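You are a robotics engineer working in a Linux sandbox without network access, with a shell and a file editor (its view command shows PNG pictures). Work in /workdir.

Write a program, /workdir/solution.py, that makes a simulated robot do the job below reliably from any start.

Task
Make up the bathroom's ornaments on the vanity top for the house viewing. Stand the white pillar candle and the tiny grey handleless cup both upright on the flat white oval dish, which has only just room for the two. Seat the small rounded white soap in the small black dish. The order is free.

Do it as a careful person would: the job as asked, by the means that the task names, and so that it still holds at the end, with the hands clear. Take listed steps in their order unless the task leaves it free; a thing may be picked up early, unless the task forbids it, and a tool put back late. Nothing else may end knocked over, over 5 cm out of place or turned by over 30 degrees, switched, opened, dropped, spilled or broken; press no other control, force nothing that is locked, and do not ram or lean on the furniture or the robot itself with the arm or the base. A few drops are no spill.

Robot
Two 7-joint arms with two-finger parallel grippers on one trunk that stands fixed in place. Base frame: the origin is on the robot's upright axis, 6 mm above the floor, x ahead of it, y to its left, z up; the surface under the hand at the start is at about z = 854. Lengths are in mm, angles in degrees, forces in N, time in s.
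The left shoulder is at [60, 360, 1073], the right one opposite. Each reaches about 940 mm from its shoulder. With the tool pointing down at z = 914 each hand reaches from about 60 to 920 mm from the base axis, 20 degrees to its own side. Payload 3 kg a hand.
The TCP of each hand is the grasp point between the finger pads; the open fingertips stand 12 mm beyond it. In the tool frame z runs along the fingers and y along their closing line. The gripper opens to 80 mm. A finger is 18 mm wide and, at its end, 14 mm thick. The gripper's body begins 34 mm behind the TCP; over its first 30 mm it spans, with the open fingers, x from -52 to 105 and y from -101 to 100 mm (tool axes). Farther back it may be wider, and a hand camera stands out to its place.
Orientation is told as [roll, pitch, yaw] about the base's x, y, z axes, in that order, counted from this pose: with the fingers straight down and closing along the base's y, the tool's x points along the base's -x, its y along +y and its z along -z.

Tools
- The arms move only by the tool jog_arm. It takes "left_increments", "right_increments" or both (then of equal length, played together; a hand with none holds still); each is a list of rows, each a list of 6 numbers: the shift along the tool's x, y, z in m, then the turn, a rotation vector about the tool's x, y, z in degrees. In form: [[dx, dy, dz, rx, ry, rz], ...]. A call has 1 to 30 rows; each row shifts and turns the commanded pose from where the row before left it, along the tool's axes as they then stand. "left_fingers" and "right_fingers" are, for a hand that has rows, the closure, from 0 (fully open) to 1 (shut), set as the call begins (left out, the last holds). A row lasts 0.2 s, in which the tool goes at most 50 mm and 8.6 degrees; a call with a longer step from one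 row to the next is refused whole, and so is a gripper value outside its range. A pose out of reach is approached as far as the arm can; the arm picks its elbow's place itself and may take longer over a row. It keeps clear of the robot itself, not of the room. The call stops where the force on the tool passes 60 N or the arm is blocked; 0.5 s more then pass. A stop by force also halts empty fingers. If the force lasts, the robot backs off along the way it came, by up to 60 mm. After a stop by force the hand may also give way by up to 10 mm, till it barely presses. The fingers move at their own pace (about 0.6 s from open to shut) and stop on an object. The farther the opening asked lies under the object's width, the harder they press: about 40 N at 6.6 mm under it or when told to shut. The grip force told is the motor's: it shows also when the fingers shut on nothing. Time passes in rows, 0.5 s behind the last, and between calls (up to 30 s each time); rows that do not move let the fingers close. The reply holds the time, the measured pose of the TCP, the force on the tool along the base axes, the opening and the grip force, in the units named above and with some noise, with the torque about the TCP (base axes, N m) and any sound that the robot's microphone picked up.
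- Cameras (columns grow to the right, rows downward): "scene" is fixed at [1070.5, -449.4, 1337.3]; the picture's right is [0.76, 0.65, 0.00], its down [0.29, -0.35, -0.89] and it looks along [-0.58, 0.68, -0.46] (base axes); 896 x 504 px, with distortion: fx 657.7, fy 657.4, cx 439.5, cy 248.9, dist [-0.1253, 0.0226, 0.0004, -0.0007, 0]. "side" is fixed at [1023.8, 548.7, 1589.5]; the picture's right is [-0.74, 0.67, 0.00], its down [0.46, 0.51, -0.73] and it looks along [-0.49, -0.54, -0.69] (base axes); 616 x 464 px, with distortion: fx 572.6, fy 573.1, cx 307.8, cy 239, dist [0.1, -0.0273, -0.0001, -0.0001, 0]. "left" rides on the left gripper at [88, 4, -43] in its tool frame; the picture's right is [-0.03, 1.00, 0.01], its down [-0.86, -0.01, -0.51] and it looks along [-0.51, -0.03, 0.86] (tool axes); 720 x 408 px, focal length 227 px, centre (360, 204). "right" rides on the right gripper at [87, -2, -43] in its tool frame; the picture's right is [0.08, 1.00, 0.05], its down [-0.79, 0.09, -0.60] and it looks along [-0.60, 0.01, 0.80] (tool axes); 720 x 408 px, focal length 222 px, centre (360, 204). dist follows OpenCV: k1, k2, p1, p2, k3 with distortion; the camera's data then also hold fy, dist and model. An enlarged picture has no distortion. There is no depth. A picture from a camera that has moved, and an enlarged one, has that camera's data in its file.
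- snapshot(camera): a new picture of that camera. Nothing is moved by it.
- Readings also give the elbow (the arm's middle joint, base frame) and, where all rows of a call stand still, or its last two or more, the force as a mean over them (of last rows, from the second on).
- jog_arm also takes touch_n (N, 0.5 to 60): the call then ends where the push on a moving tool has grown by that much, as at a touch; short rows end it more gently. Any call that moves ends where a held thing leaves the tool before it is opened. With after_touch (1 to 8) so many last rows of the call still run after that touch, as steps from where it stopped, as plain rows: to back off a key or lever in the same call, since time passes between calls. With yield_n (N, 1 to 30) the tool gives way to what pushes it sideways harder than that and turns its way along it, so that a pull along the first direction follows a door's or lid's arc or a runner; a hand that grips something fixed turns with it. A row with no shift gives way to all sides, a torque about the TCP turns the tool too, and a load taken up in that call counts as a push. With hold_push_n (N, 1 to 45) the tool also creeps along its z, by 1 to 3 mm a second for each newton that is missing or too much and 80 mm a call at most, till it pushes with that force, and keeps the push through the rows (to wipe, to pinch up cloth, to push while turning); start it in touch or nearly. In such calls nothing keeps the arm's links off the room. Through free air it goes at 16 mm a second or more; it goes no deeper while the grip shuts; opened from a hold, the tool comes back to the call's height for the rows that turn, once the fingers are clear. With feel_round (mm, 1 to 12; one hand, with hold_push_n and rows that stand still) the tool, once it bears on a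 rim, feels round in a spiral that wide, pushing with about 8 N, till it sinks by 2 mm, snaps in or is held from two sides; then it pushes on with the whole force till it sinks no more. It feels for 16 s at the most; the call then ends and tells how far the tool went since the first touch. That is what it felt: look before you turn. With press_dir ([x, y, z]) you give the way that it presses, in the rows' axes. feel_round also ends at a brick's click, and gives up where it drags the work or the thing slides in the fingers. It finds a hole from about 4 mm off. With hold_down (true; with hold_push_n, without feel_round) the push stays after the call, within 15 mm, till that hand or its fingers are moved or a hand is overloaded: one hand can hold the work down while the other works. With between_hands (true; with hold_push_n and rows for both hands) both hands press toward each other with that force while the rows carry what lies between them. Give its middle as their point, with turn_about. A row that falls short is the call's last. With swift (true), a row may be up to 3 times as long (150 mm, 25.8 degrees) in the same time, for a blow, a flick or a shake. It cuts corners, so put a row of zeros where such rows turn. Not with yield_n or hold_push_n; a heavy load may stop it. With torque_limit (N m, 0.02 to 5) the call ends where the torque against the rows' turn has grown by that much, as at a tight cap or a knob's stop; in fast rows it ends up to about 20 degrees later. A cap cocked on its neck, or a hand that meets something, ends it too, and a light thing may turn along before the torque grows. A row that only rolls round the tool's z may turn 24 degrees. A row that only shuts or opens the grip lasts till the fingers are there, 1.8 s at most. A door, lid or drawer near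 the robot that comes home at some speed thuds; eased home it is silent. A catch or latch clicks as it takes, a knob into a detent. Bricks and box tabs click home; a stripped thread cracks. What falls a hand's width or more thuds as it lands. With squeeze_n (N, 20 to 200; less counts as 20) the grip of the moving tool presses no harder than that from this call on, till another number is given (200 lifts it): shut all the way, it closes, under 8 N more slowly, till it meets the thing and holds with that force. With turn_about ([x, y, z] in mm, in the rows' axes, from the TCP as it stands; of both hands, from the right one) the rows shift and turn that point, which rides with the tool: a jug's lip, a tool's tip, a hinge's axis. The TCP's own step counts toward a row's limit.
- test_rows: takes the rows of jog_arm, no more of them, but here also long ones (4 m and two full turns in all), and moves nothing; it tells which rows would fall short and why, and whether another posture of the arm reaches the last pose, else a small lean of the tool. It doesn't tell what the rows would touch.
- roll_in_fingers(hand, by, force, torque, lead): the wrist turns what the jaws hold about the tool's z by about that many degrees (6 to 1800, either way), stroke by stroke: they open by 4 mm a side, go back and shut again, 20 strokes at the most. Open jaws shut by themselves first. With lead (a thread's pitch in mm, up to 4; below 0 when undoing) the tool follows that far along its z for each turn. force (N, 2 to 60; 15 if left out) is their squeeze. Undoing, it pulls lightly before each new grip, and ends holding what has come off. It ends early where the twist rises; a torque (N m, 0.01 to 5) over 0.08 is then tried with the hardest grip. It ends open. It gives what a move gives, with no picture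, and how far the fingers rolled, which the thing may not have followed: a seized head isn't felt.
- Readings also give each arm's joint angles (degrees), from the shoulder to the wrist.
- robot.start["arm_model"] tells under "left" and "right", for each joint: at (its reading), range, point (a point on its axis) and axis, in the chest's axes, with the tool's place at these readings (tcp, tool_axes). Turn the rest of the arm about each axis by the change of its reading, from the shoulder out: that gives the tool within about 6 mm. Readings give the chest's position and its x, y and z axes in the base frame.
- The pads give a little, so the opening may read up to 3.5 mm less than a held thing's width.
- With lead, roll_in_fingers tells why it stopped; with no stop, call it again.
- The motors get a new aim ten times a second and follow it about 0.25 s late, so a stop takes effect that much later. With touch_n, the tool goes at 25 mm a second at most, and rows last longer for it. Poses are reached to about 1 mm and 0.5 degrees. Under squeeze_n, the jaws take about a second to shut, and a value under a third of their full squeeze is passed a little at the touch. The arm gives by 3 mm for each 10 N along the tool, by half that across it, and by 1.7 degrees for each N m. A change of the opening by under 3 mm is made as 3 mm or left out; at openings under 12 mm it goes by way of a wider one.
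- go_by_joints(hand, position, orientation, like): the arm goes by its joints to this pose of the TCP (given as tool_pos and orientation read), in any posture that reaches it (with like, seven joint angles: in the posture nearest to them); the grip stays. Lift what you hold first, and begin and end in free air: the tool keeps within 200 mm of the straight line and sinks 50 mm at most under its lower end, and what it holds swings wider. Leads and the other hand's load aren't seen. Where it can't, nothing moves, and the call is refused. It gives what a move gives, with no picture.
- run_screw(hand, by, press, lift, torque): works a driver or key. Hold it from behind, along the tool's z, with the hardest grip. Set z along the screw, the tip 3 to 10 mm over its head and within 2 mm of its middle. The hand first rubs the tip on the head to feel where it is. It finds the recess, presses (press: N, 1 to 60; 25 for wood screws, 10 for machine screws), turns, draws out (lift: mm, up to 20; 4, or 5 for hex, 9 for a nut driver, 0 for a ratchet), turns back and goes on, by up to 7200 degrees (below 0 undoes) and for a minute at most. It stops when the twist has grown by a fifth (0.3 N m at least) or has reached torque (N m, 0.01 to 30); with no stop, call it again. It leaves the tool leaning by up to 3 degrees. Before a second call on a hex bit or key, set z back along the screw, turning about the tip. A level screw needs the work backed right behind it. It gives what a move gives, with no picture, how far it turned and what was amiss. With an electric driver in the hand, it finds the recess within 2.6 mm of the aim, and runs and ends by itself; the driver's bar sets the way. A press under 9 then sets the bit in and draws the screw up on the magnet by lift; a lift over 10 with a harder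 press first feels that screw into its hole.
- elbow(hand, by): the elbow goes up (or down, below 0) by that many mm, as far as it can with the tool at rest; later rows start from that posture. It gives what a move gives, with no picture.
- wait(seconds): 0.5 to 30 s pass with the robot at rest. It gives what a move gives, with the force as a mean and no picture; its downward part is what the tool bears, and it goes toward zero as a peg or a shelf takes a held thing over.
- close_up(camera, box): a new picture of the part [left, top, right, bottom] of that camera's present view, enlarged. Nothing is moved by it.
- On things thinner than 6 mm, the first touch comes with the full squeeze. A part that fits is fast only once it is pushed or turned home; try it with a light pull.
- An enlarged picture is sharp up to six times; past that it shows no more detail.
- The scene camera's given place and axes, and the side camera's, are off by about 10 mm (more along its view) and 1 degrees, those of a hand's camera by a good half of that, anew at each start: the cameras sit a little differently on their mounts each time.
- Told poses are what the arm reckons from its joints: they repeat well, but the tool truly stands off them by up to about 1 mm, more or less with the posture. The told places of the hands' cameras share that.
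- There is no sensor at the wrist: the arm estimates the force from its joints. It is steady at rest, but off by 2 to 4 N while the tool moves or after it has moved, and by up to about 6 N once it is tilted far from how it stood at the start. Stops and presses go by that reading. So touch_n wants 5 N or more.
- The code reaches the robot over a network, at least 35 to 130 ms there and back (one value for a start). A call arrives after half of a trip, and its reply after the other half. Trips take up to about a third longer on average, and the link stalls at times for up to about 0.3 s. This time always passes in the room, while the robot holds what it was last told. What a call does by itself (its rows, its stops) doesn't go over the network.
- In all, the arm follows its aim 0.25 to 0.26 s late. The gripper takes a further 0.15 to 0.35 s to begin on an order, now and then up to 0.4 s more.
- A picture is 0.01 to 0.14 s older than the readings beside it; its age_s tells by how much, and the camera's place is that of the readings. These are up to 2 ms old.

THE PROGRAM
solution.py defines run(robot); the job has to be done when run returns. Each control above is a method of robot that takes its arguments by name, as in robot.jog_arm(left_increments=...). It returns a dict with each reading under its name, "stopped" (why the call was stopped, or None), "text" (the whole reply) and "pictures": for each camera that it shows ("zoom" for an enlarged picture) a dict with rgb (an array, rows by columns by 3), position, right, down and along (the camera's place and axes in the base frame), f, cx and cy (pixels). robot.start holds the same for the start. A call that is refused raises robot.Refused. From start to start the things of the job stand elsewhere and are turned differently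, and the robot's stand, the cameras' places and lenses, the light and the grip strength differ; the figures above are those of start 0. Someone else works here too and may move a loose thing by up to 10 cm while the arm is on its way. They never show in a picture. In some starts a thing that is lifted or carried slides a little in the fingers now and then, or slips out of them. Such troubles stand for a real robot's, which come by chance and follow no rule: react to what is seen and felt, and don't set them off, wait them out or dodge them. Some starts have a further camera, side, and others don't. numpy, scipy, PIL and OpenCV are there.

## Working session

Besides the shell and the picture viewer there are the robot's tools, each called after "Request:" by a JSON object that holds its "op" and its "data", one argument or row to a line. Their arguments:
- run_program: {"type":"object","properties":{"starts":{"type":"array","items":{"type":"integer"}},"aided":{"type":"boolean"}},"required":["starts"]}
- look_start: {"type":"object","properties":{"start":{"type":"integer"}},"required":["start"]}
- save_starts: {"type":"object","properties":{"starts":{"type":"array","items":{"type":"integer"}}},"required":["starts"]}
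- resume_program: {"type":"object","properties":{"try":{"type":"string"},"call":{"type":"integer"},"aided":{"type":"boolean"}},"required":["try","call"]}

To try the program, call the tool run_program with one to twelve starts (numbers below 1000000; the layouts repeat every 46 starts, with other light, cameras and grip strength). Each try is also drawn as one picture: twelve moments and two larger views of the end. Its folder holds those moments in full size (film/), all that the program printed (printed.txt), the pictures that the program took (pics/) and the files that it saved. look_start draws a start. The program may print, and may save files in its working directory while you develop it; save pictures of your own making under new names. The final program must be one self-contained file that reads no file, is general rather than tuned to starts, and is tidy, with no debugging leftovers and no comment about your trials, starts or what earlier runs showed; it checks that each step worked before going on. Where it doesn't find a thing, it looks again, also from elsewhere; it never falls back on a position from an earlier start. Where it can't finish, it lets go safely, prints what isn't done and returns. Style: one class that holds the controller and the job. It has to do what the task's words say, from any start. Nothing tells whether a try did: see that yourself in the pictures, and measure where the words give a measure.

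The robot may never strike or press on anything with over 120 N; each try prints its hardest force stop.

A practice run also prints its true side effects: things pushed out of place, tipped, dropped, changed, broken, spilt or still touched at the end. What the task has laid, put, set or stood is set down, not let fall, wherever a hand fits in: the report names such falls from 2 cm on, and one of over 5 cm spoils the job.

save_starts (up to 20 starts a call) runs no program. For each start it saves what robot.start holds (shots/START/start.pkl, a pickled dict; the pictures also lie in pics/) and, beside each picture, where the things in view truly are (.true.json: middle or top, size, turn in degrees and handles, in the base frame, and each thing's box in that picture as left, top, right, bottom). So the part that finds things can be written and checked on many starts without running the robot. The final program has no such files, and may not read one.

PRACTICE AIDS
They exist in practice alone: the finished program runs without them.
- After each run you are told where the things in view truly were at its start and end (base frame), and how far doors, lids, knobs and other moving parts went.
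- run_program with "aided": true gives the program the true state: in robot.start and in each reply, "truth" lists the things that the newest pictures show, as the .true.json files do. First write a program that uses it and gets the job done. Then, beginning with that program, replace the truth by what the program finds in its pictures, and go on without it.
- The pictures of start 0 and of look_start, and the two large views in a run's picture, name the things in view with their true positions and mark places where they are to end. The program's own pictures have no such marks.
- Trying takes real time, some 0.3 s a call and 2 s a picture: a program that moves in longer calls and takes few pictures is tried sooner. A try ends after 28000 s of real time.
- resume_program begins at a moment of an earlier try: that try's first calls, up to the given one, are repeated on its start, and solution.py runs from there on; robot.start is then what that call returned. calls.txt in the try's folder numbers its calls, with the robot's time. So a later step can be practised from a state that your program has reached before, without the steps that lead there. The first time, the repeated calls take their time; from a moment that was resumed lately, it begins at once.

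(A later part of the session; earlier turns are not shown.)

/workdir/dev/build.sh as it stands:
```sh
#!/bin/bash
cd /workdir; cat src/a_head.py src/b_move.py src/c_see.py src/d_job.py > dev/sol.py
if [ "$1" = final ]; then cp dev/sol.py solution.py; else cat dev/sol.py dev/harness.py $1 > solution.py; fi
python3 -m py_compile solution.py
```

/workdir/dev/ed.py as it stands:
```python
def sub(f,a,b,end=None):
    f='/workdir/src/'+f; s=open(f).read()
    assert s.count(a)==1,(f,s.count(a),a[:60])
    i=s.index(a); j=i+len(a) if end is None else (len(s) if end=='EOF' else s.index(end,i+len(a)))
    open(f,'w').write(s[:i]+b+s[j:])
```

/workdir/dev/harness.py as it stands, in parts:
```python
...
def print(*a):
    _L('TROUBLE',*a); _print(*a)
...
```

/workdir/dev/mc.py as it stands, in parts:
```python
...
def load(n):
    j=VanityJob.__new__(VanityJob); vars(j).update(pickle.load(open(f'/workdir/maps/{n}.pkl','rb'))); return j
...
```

```bash
cd /workdir && sed -n 835,1336p solution.py | head -c 29500
```

```text
        """Whether the wick or the mouth is at the end at which the match has it."""
        if thing.name != "cup" and stance(thing) == STANDING:
            return True
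        return self.darkest(thing, views) < self.darkest(inverted(thing), views)

    def looks_right(self, thing, views):
        """Whether a match has the thing's colour: dark or white, and without a tint."""
        brightness, tint = self.tone(thing, views)
        dark = thing.name == "black dish" or (thing.name == "cup" and stance(thing) == STANDING)
        toned = (brightness < -0.45 and tint < 0.4) if dark else (brightness > -0.85 and tint < 0.2)
        return toned and self.right_way_round(thing, views)

    def credible(self, thing):
        """Whether a match scores enough; a known thing cannot be where clutter has always been."""
        score = thing.score + LENIENCE[min(len(self.maps), len(LENIENCE) - 1)]
        if thing.name not in self.sizes:
            return score > FIRST_SCORE
        ground = self.once_bare[self.footprint(thing, 0)]
        return score > KNOWN_SCORE and ground.sum() > 0.45 * len(ground)

    def measure(self, thing, views):
        """Fit a thing of known size, which may stand on a dish or lean on its rim."""
        if "dish" in thing.name:
            return self.fit(thing, views, SLIDING)
        if thing.name == "soap":
            return self.fit(thing, views, LEVEL)
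        thing = self.fit(self.fit(thing, views, ANYHOW), views, ANYHOW)
        if lean(thing) > 3:
            return thing
        return self.fit(changed(thing, axes=np.eye(3)), views, LEVEL, (1.3, 0.9, 0.9))

    def search(self, name, views, share):
        """The good matches for a thing anywhere on the top, standing or else fallen over."""
        model = make_thing(name, (0, 0, 0), np.eye(3), self.sizes.get(name, (1, 1)))
        a, b, height = extent(model)
        yaws = [turn(UP * yaw) for yaw in range(0, 180, 15)]
        stances = [[changed(model, axes=axes) for axes in (yaws if a > b else yaws[:1])]]
        if name in ("candle", "cup"):
            rings = SHAPES[name][0]
            taper = np.degrees((rings[2][1] - rings[1][1]) / height)
            for way in (1, -1):
                tipped = [axes @ turn((0, way * (90 - taper), 0)) for axes in yaws]
                stances.append([changed(model, axes=axes,
                                        foot=UP * rings[1][1] - axes[:, 2] * (1, 1, 0) * height / 2)
                                for axes in tipped])
        if name == "cup":
            stances.append([inverted(model)])
        known = name in self.sizes
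        if known and name in HOMES:
            stances = [models + [changed(model, foot=model.foot + UP * 1.5 * DISH_FLOOR)
                                 for model in models] for models in stances]
        allowed = (np.abs(self.cells()[..., :2]) < SEARCH_LIMITS).all(axis=-1)
        allowed &= self.once_bare if known else True
        for other in self.things.values():
            if ("dish" in other.name) == ("dish" in name):
                allowed &= ~self.footprint(other, 12)
        found = [self.measure(thing, views) if known else self.fit(thing, views, UNMEASURED)
                 for models in stances for thing in self.candidates(models, views, share, allowed)]
        return [thing for thing in found if self.credible(thing) and self.looks_right(thing, views)]

    def look_round(self, shift):
        """Views of the top from all round."""
        self.park()
        views = []
        for row in SURVEY:
            for right, left in zip(row, row[::-1]):
                goals = {hand: np.array([x - abs(shift), -SIDE[hand] * (y - shift), SURVEY_Z,
                                         -SIDE[hand] * yaw, tilt])
                         for hand, (x, y, yaw, tilt) in (("left", left), ("right", right))}
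                self.glide(goals, 5)
                views += [self.photograph(hand) for hand in SIDE]
        return views

    def take_stock(self, views):
        """Measure the things that have stayed, search for the others; give the carved voxels."""
        if self.pattern is None:
            self.calibrate(views, 45)
        self.calibrate(views, 6)
        self.pattern, self.room = [(0, 0) for _ in LAYERS], None
        self.mark_bare(views)
        free, seen = self.carve(views, TALLEST)
        for name, thing in list(self.things.items()):
            found = self.measure(thing, views)
            stayed = (np.linalg.norm(middle(found) - middle(thing)) < 8
                      and self.credible(found) and self.right_way_round(found, views))
            self.note(name, found if stayed else None)
            self.doubts[name] *= stayed
        share = free[:len(free) // 2] / (seen[:len(free) // 2] + 0.1)
        for _ in range(3):  # once a thing is known, those that it partly hides are found better
            matches = [thing for name in SHAPES if name not in self.things
                       for thing in self.search(name, views, share)]
            for thing in sorted(matches, key=lambda thing: -thing.score):
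                if not any(exclude(thing, other) for other in self.things.values()):
                    self.note(thing.name, thing)
        return free, seen

    def survey(self):
        """Find the things and map the rest; when repeated, do so from other places."""
        shift = SURVEY_SHIFTS[len(self.maps) % len(SURVEY_SHIFTS)]
        self.map_obstacles(*self.take_stock(self.look_round(shift)))

    def note(self, name, thing):
        self.things.pop(name, None)
        if thing:
            self.things[name] = thing
            self.sizes[name] = thing.scale

    def look(self, hand):
        view = self.photograph(hand, 3)
        self.register(view)
        self.mark_bare([view])
        return view

    def confirm(self, thing, view):
        """Check that a view shows a thing's outline about where it is thought to be."""
        tries = self.judge(thing, [view]), self.fit(thing, [view], 0.3 * SLIDING, (2, 1.3, 0.9))
        needed = 0.64 * thing.edge * 0.85 ** self.doubts[thing.name]
        if max(found.edge - found.inside for found in tries) < needed:
            self.doubts[thing.name] += 1
            raise RuntimeError(f"the {thing.name} is not where it should be")

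    # ---- Planning ----

    def risk(self, hand, poses, opening, things, target=None, load=None):
        """A cost for each pose that grows as the robot nears anything; infinite where it can't be.

        The fingers, but not the rest of the hand, may touch the target.
        """
        overreach, able, arm = self.posture(hand, poses)
        cost = np.where(able & (overreach < 1), (np.maximum(overreach + 25, 0) / 10) ** 2, np.inf)
        ok = np.isfinite(cost)
        balls = np.vstack([HAND_BALLS * (1, SIDE[hand], 1, 1), finger_balls(opening)])
        if load:
            balls = np.vstack([balls, np.pad(surface(load, 8), ((0, 0), (0, 1)))])
        centres = poses[ok, None, :3] + balls[:, :3] @ frames(poses)[ok].transpose(0, 2, 1)
        centres = np.concatenate([centres, arm[ok]], axis=1)
        radii = np.r_[balls[:, 3], ARM_BALLS[:, 4]]
        room = ndimage.map_coordinates(self.room, np.moveaxis(self.voxels(centres), -1, 0),
                                       order=1, mode="nearest")
        parked = np.linalg.norm(centres[..., :2] - (PARK[0], -SIDE[hand] * PARK[1]), axis=-1) - 120
        gaps = [(room - radii - 2) / 2, 2 * (centres[..., 2] - self.top - radii),
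                np.maximum(parked, SURVEY_Z - 20 - centres[..., 2]) - radii]
        gaps += [distance_to(thing, centres) - radii for thing in things if thing is not target]
        if target:
            gaps.append((distance_to(target, centres) - radii)[:, :len(HAND_BALLS)])
        for gap in gaps:
            gap = gap.min(axis=1)
            cost[ok] += np.where(gap > 1, 20 * np.exp(-np.maximum(gap, 0) / 3.5), np.inf)
        return cost

    def clearing(self, things):
        """For each cell of the top, the distance from the nearest thing, obstacle or edge."""
        points = self.cells() + UP * 8
        return np.min([self.elbow_room] + [distance_to(thing, points) for thing in things], axis=0)

    def free_spots(self, room, near, count):
        """Roomy points of the top, well apart and not far from a given one."""
        cells = self.cells()
        worth = np.minimum(room, 110) - 0.2 * np.linalg.norm(cells[..., :2] - near, axis=-1)
        worth[room < 45] = -np.inf
        spots = []
        while len(spots) < count and np.isfinite(worth.max()):
            spots.append(cells[np.unravel_index(worth.argmax(), worth.shape)])
            worth[np.linalg.norm(cells - spots[-1], axis=-1) < 90] = -np.inf
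        return spots

    def poses_at(self, hand, point, yaws, tilt):
        """Poses at a point for every turn of the wrist that gives one of the yaws, modulo 180."""
        yaws = np.add.outer(np.mod(yaws, 180), (-360, -180, 0, 180)).ravel()
        rolls = SIDE[hand] * (yaws - self.bearing(hand, point))
        possible = (rolls > ROLL_RANGE[0] - 30) & (rolls < ROLL_RANGE[1] + 30)
        return np.array([(*point, yaw, tilt) for yaw in yaws[possible]])

    def grasps(self, hand, thing, others):
        """For each way to hold a thing: the height of the grip on it, the tilt at which it then
        stands upright, and the poses with their costs."""
        a, b, height = extent(thing)
        lying, shares = stance(thing) == LYING, GRIP_HEIGHTS[thing.name][stance(thing)]
        axis = UP if stance(thing) == STANDING else thing.axes[:, 2]
        lengthwise = thing.axes[:, 2 if lying else 0]
        heading = np.degrees(np.arctan2(lengthwise[1], lengthwise[0]))
        yaws = heading + np.arange(0, 1 if lying else 180, 10)
        ways = []
        for share, tilt in product(shares, TILTS[stance(thing)]):
            point = middle(thing) + thing.axes[:, 2] * (share - 0.5) * height + UP * 3 * lying
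            poses = self.poses_at(hand, point, yaws, tilt)
            costs = self.risk(hand, poses, 2 * a + APPROACH_GAP, others, thing)
            costs += (tilt / 25) ** 2 + 10 * (share - shares[0])
            askew = np.radians(poses[:, 3] - heading)
            costs += (a > b) * (1.5 * np.abs(np.sin(2 * askew)) + np.abs(np.sin(askew)))
            held = axis @ frames(poses)
            uprights = np.round(np.degrees(np.arctan2(held[:, 0], -held[:, 2])))
            for upright in np.unique(uprights[np.isfinite(costs)]):
                chosen = (uprights == upright) & np.isfinite(costs)
                ways.append((share * height, upright, poses[chosen], costs[chosen]))
        return ways

    def placings(self, hand, thing, point, tilt, others):
        """The poses at which a thing can be let go with the tool at a point, and their costs."""
        poses = self.poses_at(hand, point, np.arange(0, 180, 10), tilt)
        return poses, self.risk(hand, poses, 2 * extent(thing)[0] + RELEASE_GAP, others,
                                self.things.get(HOMES[thing.name]))

    def plan_standing(self, thing, foot, others):
        """The cheapest way for one hand to stand a thing on the foot point."""
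        best = NO_MOVE
        if any(distance_to(other, foot + np.outer((10, 30, 50), UP)).min() < extent(thing)[0] - 1
               for other in others if other.name in HOMES):
            return best
        for hand in SIDE:
            for height, upright, grasps, grasp_costs in self.grasps(hand, thing, others):
                tilt = np.clip(upright, *STANDING_TILTS)
                if abs(tilt - upright) > SAFE_LEAN or grasp_costs.min() >= best.cost:
                    continue
                places, costs = self.placings(hand, thing, foot + UP * height, tilt, others)
                costs = (np.add.outer(grasp_costs, costs) + abs(tilt - upright) / 5
                         + np.abs(np.subtract.outer(grasps[:, 3], places[:, 3])) / 200)
                if costs.min() < best.cost:
                    best = changed(NO_MOVE, cost=costs.min(), name=thing.name, hand=hand, foot=foot,
                                   grasp=grasps[costs.min(axis=1).argmin()])
        return best

    def plan_righting(self, thing, spots, others):
        """Stand a fallen thing on a free spot, or first lay it there in a better direction."""
        best = cheapest(self.plan_standing(thing, spot, others) for spot in spots)
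        for hand in SIDE:
            ways = self.grasps(hand, thing, others)
            if not ways or best.cost < 2.5 * RELAY_COST:
                continue
            _, _, grasps, costs = min(ways, key=lambda way: way[3].min())
            grasp, spent = grasps[costs.argmin()], costs.min() + RELAY_COST
            height, tilt = grasp[[2, 4]]
            if stance(thing) == UPSIDE_DOWN:
                height, tilt = self.top + extent(thing)[0] + 4, max(TILTS[LYING])
            for spot in spots[:3]:
                places = self.placings(hand, thing, np.r_[spot[:2], height], tilt, others)
                for place, cost in list(zip(*places))[::3]:
                    if spent + cost < best.cost:
                        laid = moved(thing, (grasp[:3], frames(grasp)), (place[:3], frames(place)))
                        cost += spent + self.plan_standing(laid, spot, others).cost
                        best = cheapest([best, changed(NO_MOVE, cost=cost, name=thing.name,
                                                       hand=hand, grasp=grasp, place=place)])
        return best

    def plan_thing(self, thing, others):
        """The next move of a thing: home, or to a spot from where it can be taken better."""
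        spots = self.free_spots(self.clearing(others), (640, 0), 5)
        if stance(thing) != STANDING:
            return self.plan_righting(thing, spots, others)
        home = self.home(thing.name)
        best = changed(self.plan_standing(thing, home, others), final=True)
        for spot in spots:
            if best.cost > RELAY_COST:
                first = self.plan_standing(thing, spot, others)
                onward = self.plan_standing(changed(thing, foot=spot, axes=np.eye(3)), home, others)
                best = cheapest([best, changed(first, cost=first.cost + RELAY_COST + onward.cost)])
        return best

    def plan_next(self):
        """The first move of the cheapest order, which also settles the candle's end of its dish."""
        names = [name for name, dish in HOMES.items()
                 if name in self.things and dish in self.things and not self.seated(name)]
        options = []
        for end in self.open_ends():
            self.candle_end, plans = end, {}
            for order in permutations(names):
                moves = []
                for count, name in enumerate(order):
                    done = frozenset(order[:count])
                    if (name, done) not in plans:
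                        others = [changed(thing, foot=self.home(other), axes=np.eye(3))
                                  if other in done else thing
                                  for other, thing in self.things.items() if other != name]
                        plans[name, done] = self.plan_thing(self.things[name], others)
                    moves.append(plans[name, done])
                if moves and np.isfinite(moves[0].cost):
                    cost = sum(min(move.cost, STUCK_COST) for move in moves)
                    options.append(changed(moves[0], cost=cost))
        return cheapest(options)

    def travel(self, hand, goal):
        """Go to a pose by the best way: high up if the hand is empty, else low over bare top."""
        start, load = self.pose(hand), self.hold and self.hold.thing
        across = unit(np.r_[start[1] - goal[1], goal[0] - start[0], 0, 0, 0])
        levels = np.arange(min(start[2], goal[2]), SURVEY_Z + (80 if load else 10), 20)
        stages = steps_between(start, raised(goal, start[2] - goal[2]), 20) + 1
        detours = np.arange(-260, 261, 20)[:, None, None] * across
        poses = (np.linspace(start, goal, stages)[:, None, None] + detours).repeat(len(levels), 2)
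        poses[..., 2] = levels
        costs = np.reshape([self.risk(hand, stage.reshape(-1, 5), self.opening(hand),
                                      self.things.values(), load=load) for stage in poses],
                           poses.shape[:3])
        if load:
            beneath = ndimage.map_coordinates(self.clearing(self.things.values()), np.moveaxis(
                self.voxels(poses[..., :3])[..., 1:], -1, 0), order=1)
            costs += (levels - levels[0]) / 10 + 3 * np.exp(-np.maximum(beneath, 0) / 30)
        else:
            costs += np.clip(self.top + 200 - levels, 0, None) / 50
        ends = [(stage, poses.shape[1] // 2, np.abs(levels - pose[2]).argmin())
                for stage, pose in ((0, start), (len(poses) - 1, goal))]
        costs[ends[0][:2]] = np.minimum(costs[ends[0][:2]], 100)
        costs[ends[1]] = 0
        nodes = shortest_way(costs, *ends)
        if not nodes:
            raise RuntimeError(f"there is no clear way for the {hand} hand")
        corners = [start] + [poses[node] for node in nodes[1:-1]] + [goal]
        self.follow({hand: polyline(corners, 15 if load else 36)}, 4)
        with suppress(self.robot.Refused):
            self.readings = self.robot.elbow(hand=hand, by=100)
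        self.check_grip()

    # ---- The job ----

    def in_dish(self, name):
        """A thing's foot in the axes of its dish."""
        dish = self.things[HOMES[name]]
        return (self.things[name].foot - dish.foot) @ dish.axes

    def open_ends(self):
        """The ends of the oval dish (1, -1) that the candle may still take."""
        for name, way in (("candle", 1), ("cup", -1)):
            if self.seated(name):
                return [way * np.sign(self.in_dish(name)[0])]
        return [1, -1]

    def home(self, name):
        """The point of its dish's floor on which a thing is to stand."""
        dish = self.things[HOMES[name]]
        along = self.candle_end * SEATS[name] * extent(dish)[0]
        return dish.foot + dish.axes @ (along, 0, DISH_FLOOR)

    def seated(self, name):
        if name not in self.things or HOMES[name] not in self.things:
            return False
        along, across, _ = self.in_dish(name)
        seat = abs(SEATS[name]) * extent(self.things[HOMES[name]])[0]
        return np.hypot(abs(along) - seat, across) < PLAY[name] and lean(self.things[name]) < 3

    def held(self):
        """The held thing in the base frame."""
        return moved(self.hold.thing, BASE, self.tool(self.hold.hand))

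    def allow_for_slide(self, view):
        """Follow a held thing that has swung between the pads; a plain sinking is left to touch."""
        thing, (position, axes) = self.held(), self.tool(self.hold.hand)
        freedom = np.zeros((5, 8))
        freedom[:3, :3] = axes[:, 0], axes[:, 1], 6 * UP
        freedom[3, :6] = 0.12 * np.r_[np.cross(axes[:, 1], middle(thing) - position), axes[:, 1]]
        freedom[4, 6] = 0.01
        found = self.fit(thing, [view], freedom)
        sideways = np.cross(found.foot - thing.foot, thing.axes[:, 2]) @ axes[:, 1]
        if thing.name != "soap" and found.edge > 0.55 and abs(sideways) > 2.3:
            found = moved(self.fit(found, [view], freedom), (position, axes), BASE)
            found.foot[1] = self.hold.thing.foot[1]
            self.hold.thing = changed(found, scale=thing.scale)

    def pick(self, move):
        """Grip and lift a thing, looking twice on the way whether it is still there."""
        hand, thing = move.hand, self.things[move.name]
        a, b, height = extent(thing)
        self.park()
        self.set_fingers(hand, 2 * a + APPROACH_GAP)
        self.travel(hand, raised(move.grasp, HOVER))
        self.maps.clear()
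        self.confirm(thing, self.look(hand))
        self.go(hand, move.grasp, 5, touch_n=12)
        self.confirm(thing, self.look(hand))
        self.set_fingers(hand, 0)
        if not min(2 * b, height) - 9 < self.opening(hand) < 2 * a + 4:
            self.set_fingers(hand, self.opening(hand) + RELEASE_GAP)
            raise RuntimeError(f"the fingers missed the {thing.name}")
        gripped = moved(self.things.pop(thing.name), self.tool(hand), BASE)
        gripped.foot[1] -= middle(gripped)[1]
        self.hold = SimpleNamespace(hand=hand, thing=gripped, grasp=move.grasp,
                                    width=self.opening(hand))
        self.go(hand, raised(move.grasp, LIFT), 8)

    def pose_to_stand(self, foot, yaw):
        """The pose of the tool at which the held thing stands on the foot point."""
        thing = self.hold.thing
        upright = np.degrees(np.arctan2(thing.axes[0, 2], -thing.axes[2, 2]))
        pose = np.r_[foot, yaw, np.clip(upright, *STANDING_TILTS)]
        pose[:3] -= frames(pose) @ thing.foot
        return pose

    def best_placing(self, points, tilt):
        """The best pose for letting go of the held thing with the tool at one of the points."""
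        hand, now = self.hold.hand, self.pose(self.hold.hand)
        poses, costs = map(np.concatenate, zip(*(
            self.placings(hand, self.hold.thing, point, tilt, self.things.values())
            for point in points)))
        costs += np.linalg.norm(poses - now, axis=1) / 200
        if np.isinf(costs.min()):
            raise RuntimeError(f"there is no room to set the {self.hold.thing.name} down")
        return poses[costs.argmin()]

    def lower(self, pose):
        """Sink toward a pose, and a little beyond, till the held thing is felt to stand."""
        hand = self.hold.hand
        for _ in range(6):
            height = self.pose(hand)[2] - pose[2]
            levels = np.r_[np.arange(height - 4, 12, -8), np.arange(min(height - 1, 10), -10, -1.5)]
            if len(levels) == 0:
                break
            touched = self.jog({hand: np.array([raised(pose, z) for z in levels[:30]])}, touch_n=5)
            self.check_grip()
            reached = self.pose(hand)[2] - pose[2]
            if touched and (reached < 1.5 or height - reached < 0.7):
                return True
        return False

    def release(self):
        hand, thing, self.hold = self.hold.hand, self.held(), None
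        self.set_fingers(hand, 2 * extent(thing)[0] + RELEASE_GAP)
        self.go(hand, raised(self.pose(hand), HOVER), 10, rest=4)
        return thing

    def put_down(self, pose):
        """Leave the held thing at a pose in the stance in which it was found."""
        self.travel(self.hold.hand, raised(pose, LIFT))
        self.lower(pose)
        return self.release()

    def stand(self, move):
        """Stand the held thing on the move's foot point."""
        rough = self.pose_to_stand(move.foot, 0)
        yaw = self.best_placing([np.r_[move.foot[:2], rough[2]]], rough[4])[3]
        self.travel(move.hand, raised(self.pose_to_stand(move.foot, yaw), LIFT))
        view = self.look(move.hand)
        self.allow_for_slide(view)
        if move.final:
            self.confirm(self.things[HOMES[move.name]], view)
        pose = self.pose_to_stand(move.foot, yaw)
        self.go(move.hand, raised(pose, LIFT - 3), 8, rest=3)
        if not self.lower(pose):
            raise RuntimeError(f"the {move.name} found nothing to stand on")
        thing = self.release()
        heading = np.degrees(np.arctan2(thing.axes[1, 0], thing.axes[0, 0]))
        return changed(thing, foot=move.foot, axes=turn(UP * heading))

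    def transfer(self, move):
        self.pick(move)
        thing = self.stand(move) if move.place is None else self.put_down(move.place)
        self.things[move.name] = thing
        self.confirm(thing, self.look(move.hand))

    def free_the_hand(self):
        """Set a held thing down on bare top, well away from its dish, or else where it is."""
        if not self.hold:
            return
        hand, grasp = self.hold.hand, self.hold.grasp
        from_dish = distance_to(self.things[HOMES[self.hold.thing.name]], self.cells()) - 90
        room = np.minimum(self.clearing(self.things.values()), from_dish)
        spots = self.free_spots(room, self.pose(hand)[:2], 6) or [grasp]
        points = [np.r_[spot[:2], grasp[2]] for spot in spots]
        try:
            self.go(hand, raised(self.pose(hand), max(grasp[2] + LIFT - self.pose(hand)[2], 0)), 8)
            self.put_down(self.best_placing(points, grasp[4]))
        except RuntimeError as trouble:
            print(f"Setting down on the spot: {trouble}.")
            if self.hold:
                self.lower(raised(self.pose(hand), grasp[2] - self.pose(hand)[2]))
                self.release()

    def work(self, move):
        """Make a move, and further ones for as long as each brings a thing home."""
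        while np.isfinite(move.cost):
            self.transfer(move)
            move = self.plan_next() if self.seated(move.name) else NO_MOVE

    def run(self):
        """Survey and work in turn, till a survey shows everything in place.

        While a thing is missing or out of reach, look from all places before doing the rest.
        """
        for remaining in reversed(range(ROUNDS)):
            try:
                self.free_the_hand()
                self.survey()
                if all(map(self.seated, HOMES)) or not remaining:
                    break
                move, thorough = self.plan_next(), len(self.maps) >= len(SURVEY_SHIFTS)
                if thorough and np.isinf(move.cost):
                    break
                if thorough or (len(self.things) == len(SHAPES) and move.cost < STUCK_COST):
                    self.work(move)
            except RuntimeError as trouble:
                print(f"Looking again: {trouble}.")
        try:
            self.free_the_hand()
            self.park()
        except RuntimeError as trouble:
            print(f"The hands are not parked: {trouble}.")
        for name, dish in HOMES.items():
            if not self.seated(name):
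                missing = [item for item in (name, dish) if item not in self.things]
                print(f"Not done: the {name} is not on the {dish}"
                      + "".join(f"; the {item} was not found" for item in missing) + ".")


def run(robot):
    VanityJob(robot).run()
```

```bash
cd /workdir && ls shots | tr '\n' ' '; echo; ls shots/0 shots/0/pics 2>/dev/null; ls dev; cat dev/e_.py | head -30; cat dev/c470.py; cat dev/fs.py
```

```text
0 1 10 11 12 13 14 15 16 17 18 19 2 3 4 5 6 7 8 9 
shots/0:
pics
start.pkl

shots/0/pics:
000_left.json
000_left.png
000_left.true.json
000_right.json
000_right.png
000_right.true.json
000_scene.json
000_scene.png
000_scene.true.json
000_side.json
000_side.png
000_side.true.json
build.sh
c470.py
chain.py
chaos1.py
chaos2.py
e_.py
ed.py
en.py
endview.py
ex.py
first.py
fs.py
grab.py
harness.py
lk.py
lks.py
m1.jpg
m2.jpg
mc.py
mem.py
mk.py
mon.sh
mont.py
off.py
ov.py
p1.py
p2.py
p3.py
p4.py
rep.py
replay.py
slip.py
sol.py
sol_v020.py
sol_v021.py
sol_v022.py
st.sh
summ.py
survey_prog.py
sv.py
t36.py
tr.sh
u36.py
why.py
x1.py
x2.py
x3.py
x4.py
x5.py
x6.py
x7.py
x8.py
x9.py
from ed import sub
sub('a_head.py','''LENIENCE = 0.075  # how much less a new thing needs after each survey that shows no better match
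''','''LENIENCE = (0, 0.1, 0.2)  # how much less it needs as further surveys show no better match
''')
sub('a_head.py','''VOXEL = 4
''','''SEARCH_LIMITS = (1020, 600)  # nearer the map's edge, too little of an outline is seen
VOXEL = 4
''')
sub('b_move.py','''        self.new_score = FIRST_SCORE
''','')
sub('d_job.py','''        self.new_score = max(self.new_score - LENIENCE, KNOWN_SCORE)
''','')
sub('d_job.py','''        allowed = (self.cells()[..., 0] < 1020) & (self.once_bare if known else True)
''','''        allowed = (np.abs(self.cells()[..., :2]) < SEARCH_LIMITS).all(axis=-1)
        allowed &= self.once_bare if known else True
''')
sub('d_job.py','''        needed = KNOWN_SCORE if known else self.new_score
        return [thing for thing in found if thing.score > needed and self.looks_right(thing, views)]
''','''        return [thing for thing in found if self.credible(thing) and self.looks_right(thing, views)]
''')
sub('d_job.py','''    def measure(self, thing, views):
''','''    def credible(self, thing):
        """Whether a match scores enough; a known thing cannot be where clutter has always been."""
        score = thing.score + LENIENCE[min(len(self.maps), len(LENIENCE) - 1)]
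        if thing.name not in self.sizes:
            return score > FIRST_SCORE
        ground = self.once_bare[self.footprint(thing, 0)]
        return score > KNOWN_SCORE and ground.sum() > 0.45 * len(ground)

    def measure(self, thing, views):
from fs import *
j,views=first('023_start470'); j.map_obstacles(*j.take_stock(views)); j.maps.clear()
for n,p in (('candle',(747,114)),('cup',(696,120))): j.things[n]=changed(j.things[n],foot=np.r_[p,j.top+4])
oc=j.candidates
def cand(*a):
    r=oc(*a)
    if '-v' in sys.argv:
        for t in r:
            f=j.measure(t,views); print(' ',middle(t)[:2],'->',middle(f).round(),'e%.2f s%.2f'%(f.edge,f.score),j.looks_right(f,views),j.once_bare[j.footprint(f,0)].mean().round(2))
    return r
j.candidates=cand
for part in (np.s_[-324:-216],np.s_[-216:-108]):
    _,views=first('023_start470',part)
    for v in views: j.correct(v,j.mount[v.hand])
    j.map_obstacles(*j.take_stock(views)); t=j.things.get('soap'); print('kept',t and d(t))
    t=j.measure(make_thing('soap',(832,-331,j.top),turn(UP*10),j.sizes['soap']),views); print('true',d(t),j.looks_right(t,views))
    m=j.plan_next(); print('plan',m.name,m.cost,m.grasp)
"""First survey of an unaided run, rebuilt from its saved pictures."""
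import sys,glob,json,os,pickle,time,numpy as np
np.set_printoptions(suppress=True,linewidth=200,precision=2)
exec(compile(open('/workdir/dev/sol.py').read(),'sol.py','exec'))
S,_=pickle.load(open('/workdir/runs/016_start28/calls.pkl','rb')); del _
def first(run_,part=np.s_[:108]):
    it=iter(sorted(glob.glob(f'/workdir/runs/{run_}/pics/*_zoom.png'),key=lambda f:int(os.path.basename(f).split('_')[0]))[part])
    class R:
        start=S
        def close_up(self,**k):
            f=next(it); return {'pictures':{'zoom':dict(json.load(open(f[:-3]+'json')),rgb=cv2.imread(f)[...,::-1])}}
    j=VanityJob(R()); return j,[j.photograph(h) for _ in range(9) for h in SIDE]
def d(t): return f"{t.name} {middle(t).round(1)} ax {t.axes[:,2]} sc {t.scale} e{t.edge:.2f} i{t.inside:.2f} s{t.score:.2f}"
def crops(j,views,p,r=70,thing=None):
    out=[]
    for v in views:
        at,ok=j.pixels(v,np.array(p,float)[None])
        if ok[0]:
            k=v.lens[0,0]*r/np.linalg.norm(v.eye-p)/90
            im=cv2.warpAffine(np.exp(v.shade*SHADE_STEP),np.array([[k,0,at[0,0]-90*k],[0,k,at[0,1]-90*k]]),(180,180),flags=cv2.WARP_INVERSE_MAP|1)
            out.append(cv2.cvtColor(np.clip(im*220/np.percentile(im,97),0,255).astype(np.uint8),cv2.COLOR_GRAY2BGR))
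            c=(j.shadow(v,np.array(p,float))-MAP_ORIGIN)
            out[-1]=np.vstack([out[-1],cv2.cvtColor(cv2.getRectSubPix(v.bare*150+v.covered*80,(180,180),(float(c[1]),float(c[0]))),cv2.COLOR_GRAY2BGR)])
    return out
```

```bash
cd /workdir && python3 - <<'E'
import json,glob
import numpy as np
rows={}
for f in sorted(glob.glob('shots/*/pics/000_*.true.json')):
    s=int(f.split('/')[1])
    d=json.load(open(f))
    items=d if isinstance(d,list) else d.get('things',d)
    for t in items:
        rows.setdefault(t['name'],{})[s]=t.get('middle') or t.get('top')
for n,v in rows.items():
    a=np.array([x for x in v.values() if x])
    if len(a): print(n,len(a),a.min(0).round(),a.max(0).round())
E
cat dev/mc.py | head -60
```

```text
guest soap dish 20 [ 569. -293.  854.] [850. 130. 873.]
"""Monte Carlo: move a thing 60-100 mm and see whether a plan exists"""
from sv import *
def load(n):
    j=VanityJob.__new__(VanityJob); vars(j).update(pickle.load(open(f'/workdir/maps/{n}.pkl','rb'))); return j
def cases(n,per=6):
    j=load(n); rng=np.random.default_rng(n)
    for name in HOMES:
        t=j.things[name]; others=[x for x in j.things.values() if x is not t]; room=j.clearing(others); k=0
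        for _ in range(60):
            f=t.foot+turn(UP*rng.uniform(0,360))[:,0]*rng.uniform(60,100); r,c=j.voxels(f)[1:].round().astype(int)
            if k<per and c<350 and room[r,c]>extent(t)[0]+4 and np.hypot(*f[:2])<max(np.hypot(*t.foot[:2])+60,900):
                k+=1; yield j,changed(t,foot=f),others
if __name__=='__main__':
    tot=0;bad=[]
    for n in sorted(int(f[:-4]) for f in os.listdir('/workdir/maps')):
        for j,t,others in cases(n):
            c=min((w[3].min() for h in SIDE for w in j.grasps(h,t,others)),default=np.inf); tot+=1
            if c>25: bad.append((n,t.name,t.foot[:2].round().tolist(),round(float(c),0)))
    print(tot,len(bad),sum(np.isinf(b[3]) for b in bad)); print(bad)
```

```bash
cd /workdir && cp solution.py dev/sol_v024.py && cat > dev/e_.py <<'E'
from ed import sub
sub('a_head.py','SEARCH_LIMITS = (1020, 600)','SEARCH_LIMITS = (1020, 645)')
E
(cd dev && python3 e_.py) && dev/build.sh final && diff solution.py dev/sol_v024.py; cd dev && time python3 c470.py -v; sed -n 225,245p ../runs/023_start470/calls.txt | cut -c1-200; cat ../runs/023_start470/printed.txt
```

```text
27c27
< SEARCH_LIMITS = (1020, 645)  # nearer the map's edge, too little of an outline is seen
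---
> SEARCH_LIMITS = (1020, 600)  # nearer the map's edge, too little of an outline is seen
  [ 825.5 -330.5] -> [ 830. -328.  872.] e0.60 s1.19 True 1.0
  [ 829.5 -326.5] -> [ 832. -330.  872.] e0.66 s1.20 True 1.0
  [ 693.5 -190.5] -> [ 701. -194.  862.] e0.70 s1.01 False 1.0
  [ 705.5 -182.5] -> [ 706. -187.  864.] e0.70 s1.07 False 1.0
  [ 881.5 -286.5] -> [ 889. -290.  879.] e0.67 s0.83 False 0.33
  [ 893.5 -286.5] -> [ 893. -287.  879.] e0.69 s0.84 False 0.3
  [ 905.5 -270.5] -> [ 900. -269.  883.] e0.58 s0.58 False 0.64
  [ 893.5 -286.5] -> [ 893. -287.  879.] e0.70 s0.85 False 0.33
kept soap [ 831.9 -330.1  871.5] ax [0. 0. 1.] sc [0.99 0.97] e0.66 i0.00 s1.20
true soap [ 831.8 -330.5  871.5] ax [0. 0. 1.] sc [0.99 0.97] e0.65 i0.00 s1.21 True
plan None inf None
kept soap [ 831.9 -330.6  871.8] ax [0. 0. 1.] sc [0.99 0.97] e0.70 i0.00 s1.13
true soap [ 831.9 -330.6  871.8] ax [0. 0. 1.] sc [0.99 0.97] e0.70 i0.00 s1.13 True
plan soap 17.943158917659336 [ 831.9  -330.59  881.15  -13.42  -28.  ]
225 186.0 s jog_arm
226 192.2 s jog_arm
227 193.2 s elbow
228 193.2 s close_up
229 193.3 s close_up
230 193.5 s close_up
231 193.6 s close_up
232 193.7 s close_up
233 193.8 s close_up
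234 193.9 s close_up
235 194.0 s close_up
236 194.2 s close_up
237 196.8 s jog_arm
238 200.0 s jog_arm
239 204.0 s jog_arm
240 204.1 s close_up
241 204.2 s close_up
242 204.3 s close_up
243 204.5 s close_up
244 204.6 s close_up
245 204.7 s close_up
Looking again: the soap is not where it should be.
Not done: the soap is not on the black dish.
real	1m9.647s
user	1m10.206s
sys	0m0.838s
```

```bash
cd /workdir && ls runs | tr '\n' ' '; cat dev/harness.py | head -60
```

```text
007_start1 007_start7 008_start0 008_start2 008_start4 008_start6 008_start8 008_start9 009_start10 009_start11 009_start12 009_start13 009_start14 009_start15 010_start16 010_start17 010_start18 010_start19 012_start16 012_start17 012_start18 012_start19 013_start47 013_start49 013_start51 013_start53 014_start47 014_start49 014_start50 014_start53 015_start20 015_start21 015_start22 015_start23 015_start24 015_start25 015_start26 016_start24 016_start27 016_start28 016_start29 016_start30 019_start101 019_start110 019_start93 020_start31 020_start32 020_start33 020_start34 020_start35 020_start36 020_start37 020_start38 020_start39 020_start40 021_start200 021_start201 021_start202 021_start203 021_start204 021_start205 021_start206 021_start207 021_start208 021_start33 021_start36 021_start39 022_start23 022_start36 022_start79 022_start82 023_start460 023_start462 023_start463 023_start464 023_start465 023_start466 023_start467 023_start468 023_start470 023_start471 023_start472 023_start473 024_start470 

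import pickle as _pk, time as _tm
np.set_printoptions(suppress=True, linewidth=220, precision=1)
_N={'oval dish':'oval candle dish','black dish':'small soap dish','candle':'pillar candle','cup':'votive cup','soap':'guest soap'}
_f=[None]
def _L(*a):
    print(*a,file=_f[0],flush=True)
def _d(t):
    if t is None: return 'None'
    return f"{t.name} mid {middle(t)} yaw {np.degrees(np.arctan2(t.axes[1,0],t.axes[0,0])):.0f} lean {lean(t):.1f} sc {t.scale[0]:.2f},{t.scale[1]:.2f} e{t.edge:.2f} i{t.inside:.2f} s{t.score:.2f}"
class _Rec:
    def __init__(s,r): s.r=r; s.start=r.start; s.Refused=r.Refused; s.log=[]; s.truth={}; s.job=None; s.seen={}; s.up(r.start,False)
    def up(s,rep,say=True):
        for t in rep.get('truth') or []:
            if 'centre' not in t: continue
            if t['name'] not in _N.values():
                k=s.seen.setdefault(t['name'],[])
                if not any(np.linalg.norm(np.subtract(c,t['centre']))<4 for c in k):
                    if k and len(s.log)>118: _L('     T OTHER MOVED',len(s.log),t['name'],k,t['centre'])
                    k.append(t['centre'])
                continue
            o=s.truth.get(t['name']); s.truth[t['name']]=t
            held=s.job and s.job.hold and _N[s.job.hold.thing.name]==t['name']
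            if held and 'clock' in rep:
                h=s.job.hold.hand; R=Rotation.from_euler('xyz',rep[h+'_orientation'],degrees=True).as_matrix()@TOOL_DOWN
                _L('     T held',t['name'],(np.array(t['centre'])-rep[h+'_tool_pos'])@R,'tilt',t.get('tilt'),'z',t.get('foot_top_z'),'belief',middle(s.job.hold.thing))
            elif o and not held and (np.linalg.norm(np.subtract(o['centre'],t['centre']))>1.5 or abs(o.get('tilt',0)-t.get('tilt',0))>1):
                _L('     T MOVED',len(s.log),t['name'],o['centre'],'->',t['centre'],'tilt',t.get('tilt'))
    def __getattr__(s,n):
        def call(**k):
            try: rep=getattr(s.r,n)(**k)
            except s.Refused as e:
                _L('REFUSED',n,e); raise
            s.log.append((n,k,{a:({c:{x:y for x,y in p.items() if x!='rgb'} for c,p in b.items()} if a=='pictures' else b) for a,b in rep.items()}))
            if n=='jog_arm':
                hs=[h for h in SIDE if h+'_increments' in k]
                if len(hs)==1 or rep['stopped']:
                    for h in hs: _L(f"   #{len(s.log)} {rep['clock']} {h[0]} n{len(k[h+'_increments'])}",rep[h+'_tool_pos'],rep[h+'_orientation'],'F',rep[h+'_ft_force'],'gap',rep[h+'_finger_gap'],rep[h+'_grip_force'],(rep['stopped'] or '')[:70],[l for l in rep['text'].split('\n') if not l.startswith(('left','right','chest','clock','stopped'))] or '')
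            if n in('elbow','go_by_joints'):
                h=k['hand']; _L(f"   #{len(s.log)} {rep['clock']} {n} {h[0]}",s.job.readings[h+'_joint angles'],'->',rep[h+'_joint angles'],np.subtract(rep[h+'_tool_pos'],s.job.readings[h+'_tool_pos']),rep['stopped'])
            s.up(rep)
            return rep
        return call
class _Dev(VanityJob):
    def err(s,t):
        u=s.robot.truth.get(_N[t.name]) if t else None
        return f" ERR {middle(t)-u['centre']} tilt {u['tilt']}" if u else ''
    def note(s,name,thing):
        _L('note',name,_d(thing)+s.err(thing)); super().note(name,thing)
    def looks_right(s,t,views):
        r=super().looks_right(t,views); _L('  cand',_d(t),'tone %.2f %.2f'%s.tone(t,views),r); return r
    def confirm(s,t,view):
        r=max(s.judge(t,[view]),s.fit(t,[view],.3*SLIDING,(2,1.3,.9)),key=lambda x:x.edge)
        _L('  CONFIRM',_d(r),'moved',middle(r)-middle(t),s.err(r)); return super().confirm(t,view)
    def take_stock(s,views):
        t=_tm.process_time(); _L('STOCK at',len(s.robot.log)); r=super().take_stock(views); _L('top',round(s.top,1),'took',round(_tm.process_time()-t),' '.join(f'{n} {bool(s.seated(n))} {s.in_dish(n)}' for n in HOMES if n in s.things and HOMES[n] in s.things)); return r
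    def plan_next(s):
        t=_tm.process_time(); m=super().plan_next(); _L('PLAN',m.name,m.hand,round(m.cost,1),m.grasp,'foot',m.foot,'place',m.place,m.final,'took',round(_tm.process_time()-t)); return m
    def allow_for_slide(s,view):
```

Request:
{"op": "resume_program", "data": {
  "try": "023_start470",
  "call": 237
}}

```text
start 470: the program ran to its end; ended at 780 s after 781 calls; force stops 0; side effects: none; picture: runs/025_start470/film.png
truly, at the start (base frame, mm): pillar candle middle [584.0, -178.0, 893.0], turned 6.0 degrees; oval candle dish middle [725.0, 115.0, 860.0], turned 173.0 degrees; votive cup middle [579.0, 255.0, 880.0], turned 73.0 degrees; guest soap middle [789.0, -279.0, 873.0], turned 10.0 degrees; guest soap dish top [707.0, -195.0, 858.0], turned -145.0 degrees; box of bandages middle [552.0, 389.0, 907.0], turned 98.0 degrees; toilet roll middle [724.0, 393.0, 904.0], turned -114.0 degrees; small soap dish middle [707.0, -195.0, 860.0], turned -145.0 degrees; measuring jug middle [861.0, 455.0, 927.0], turned -66.0 degrees; wide-tooth comb middle [851.0, -94.0, 857.0], turned -27.0 degrees
truly, at the end (base frame, mm): pillar candle middle [747.0, 114.0, 897.0], turned 4.0 degrees; oval candle dish middle [725.0, 115.0, 860.0], turned 173.0 degrees; votive cup middle [696.0, 120.0, 884.0], turned 66.0 degrees; guest soap middle [707.0, -194.0, 877.0], turned 44.0 degrees; guest soap dish top [707.0, -195.0, 858.0], turned -145.0 degrees; box of bandages middle [552.0, 389.0, 907.0], turned 98.0 degrees; fan switch middle [269.0, -788.0, 1188.0], turned to -7.0 degrees (shut -7.0, open 7.0); toilet roll middle [724.0, 393.0, 904.0], turned -114.0 degrees
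truly, parts that move: fan switch turns from -7 (shut) to 7 (open) degrees: -7 at the start, -7 to -7 on the way, -7 at the end; spray bottle trigger turns from 0 (shut) to 20 (open) degrees: -0 at the start, -0 to -0 on the way, -0 at the end; hair dryer switch slides from 0 (shut) to 18 (open) mm: -0 at the start, -0 to -0 on the way, -0 at the end; top left vanity drawer slides from 0 (shut) to 615 (open) mm: 0 at the start, 0 to 0 on the way, 0 at the end; top right vanity drawer slides from 0 (shut) to 615 (open) mm: 0 at the start, 0 to 0 on the way, 0 at the end; second left vanity drawer slides from 0 (shut) to 615 (open) mm: 0 at the start, 0 to 0 on the way, 0 at the end; third left vanity drawer slides from 0 (shut) to 615 (open) mm: 0 at the start, 0 to 0 on the way, 0 at the end; second right vanity drawer slides from 0 (shut) to 615 (open) mm: 0 at the start, 0 to 0 on the way, 0 at the end
Not done: the cup is not on the oval dish; the cup was not found.
```

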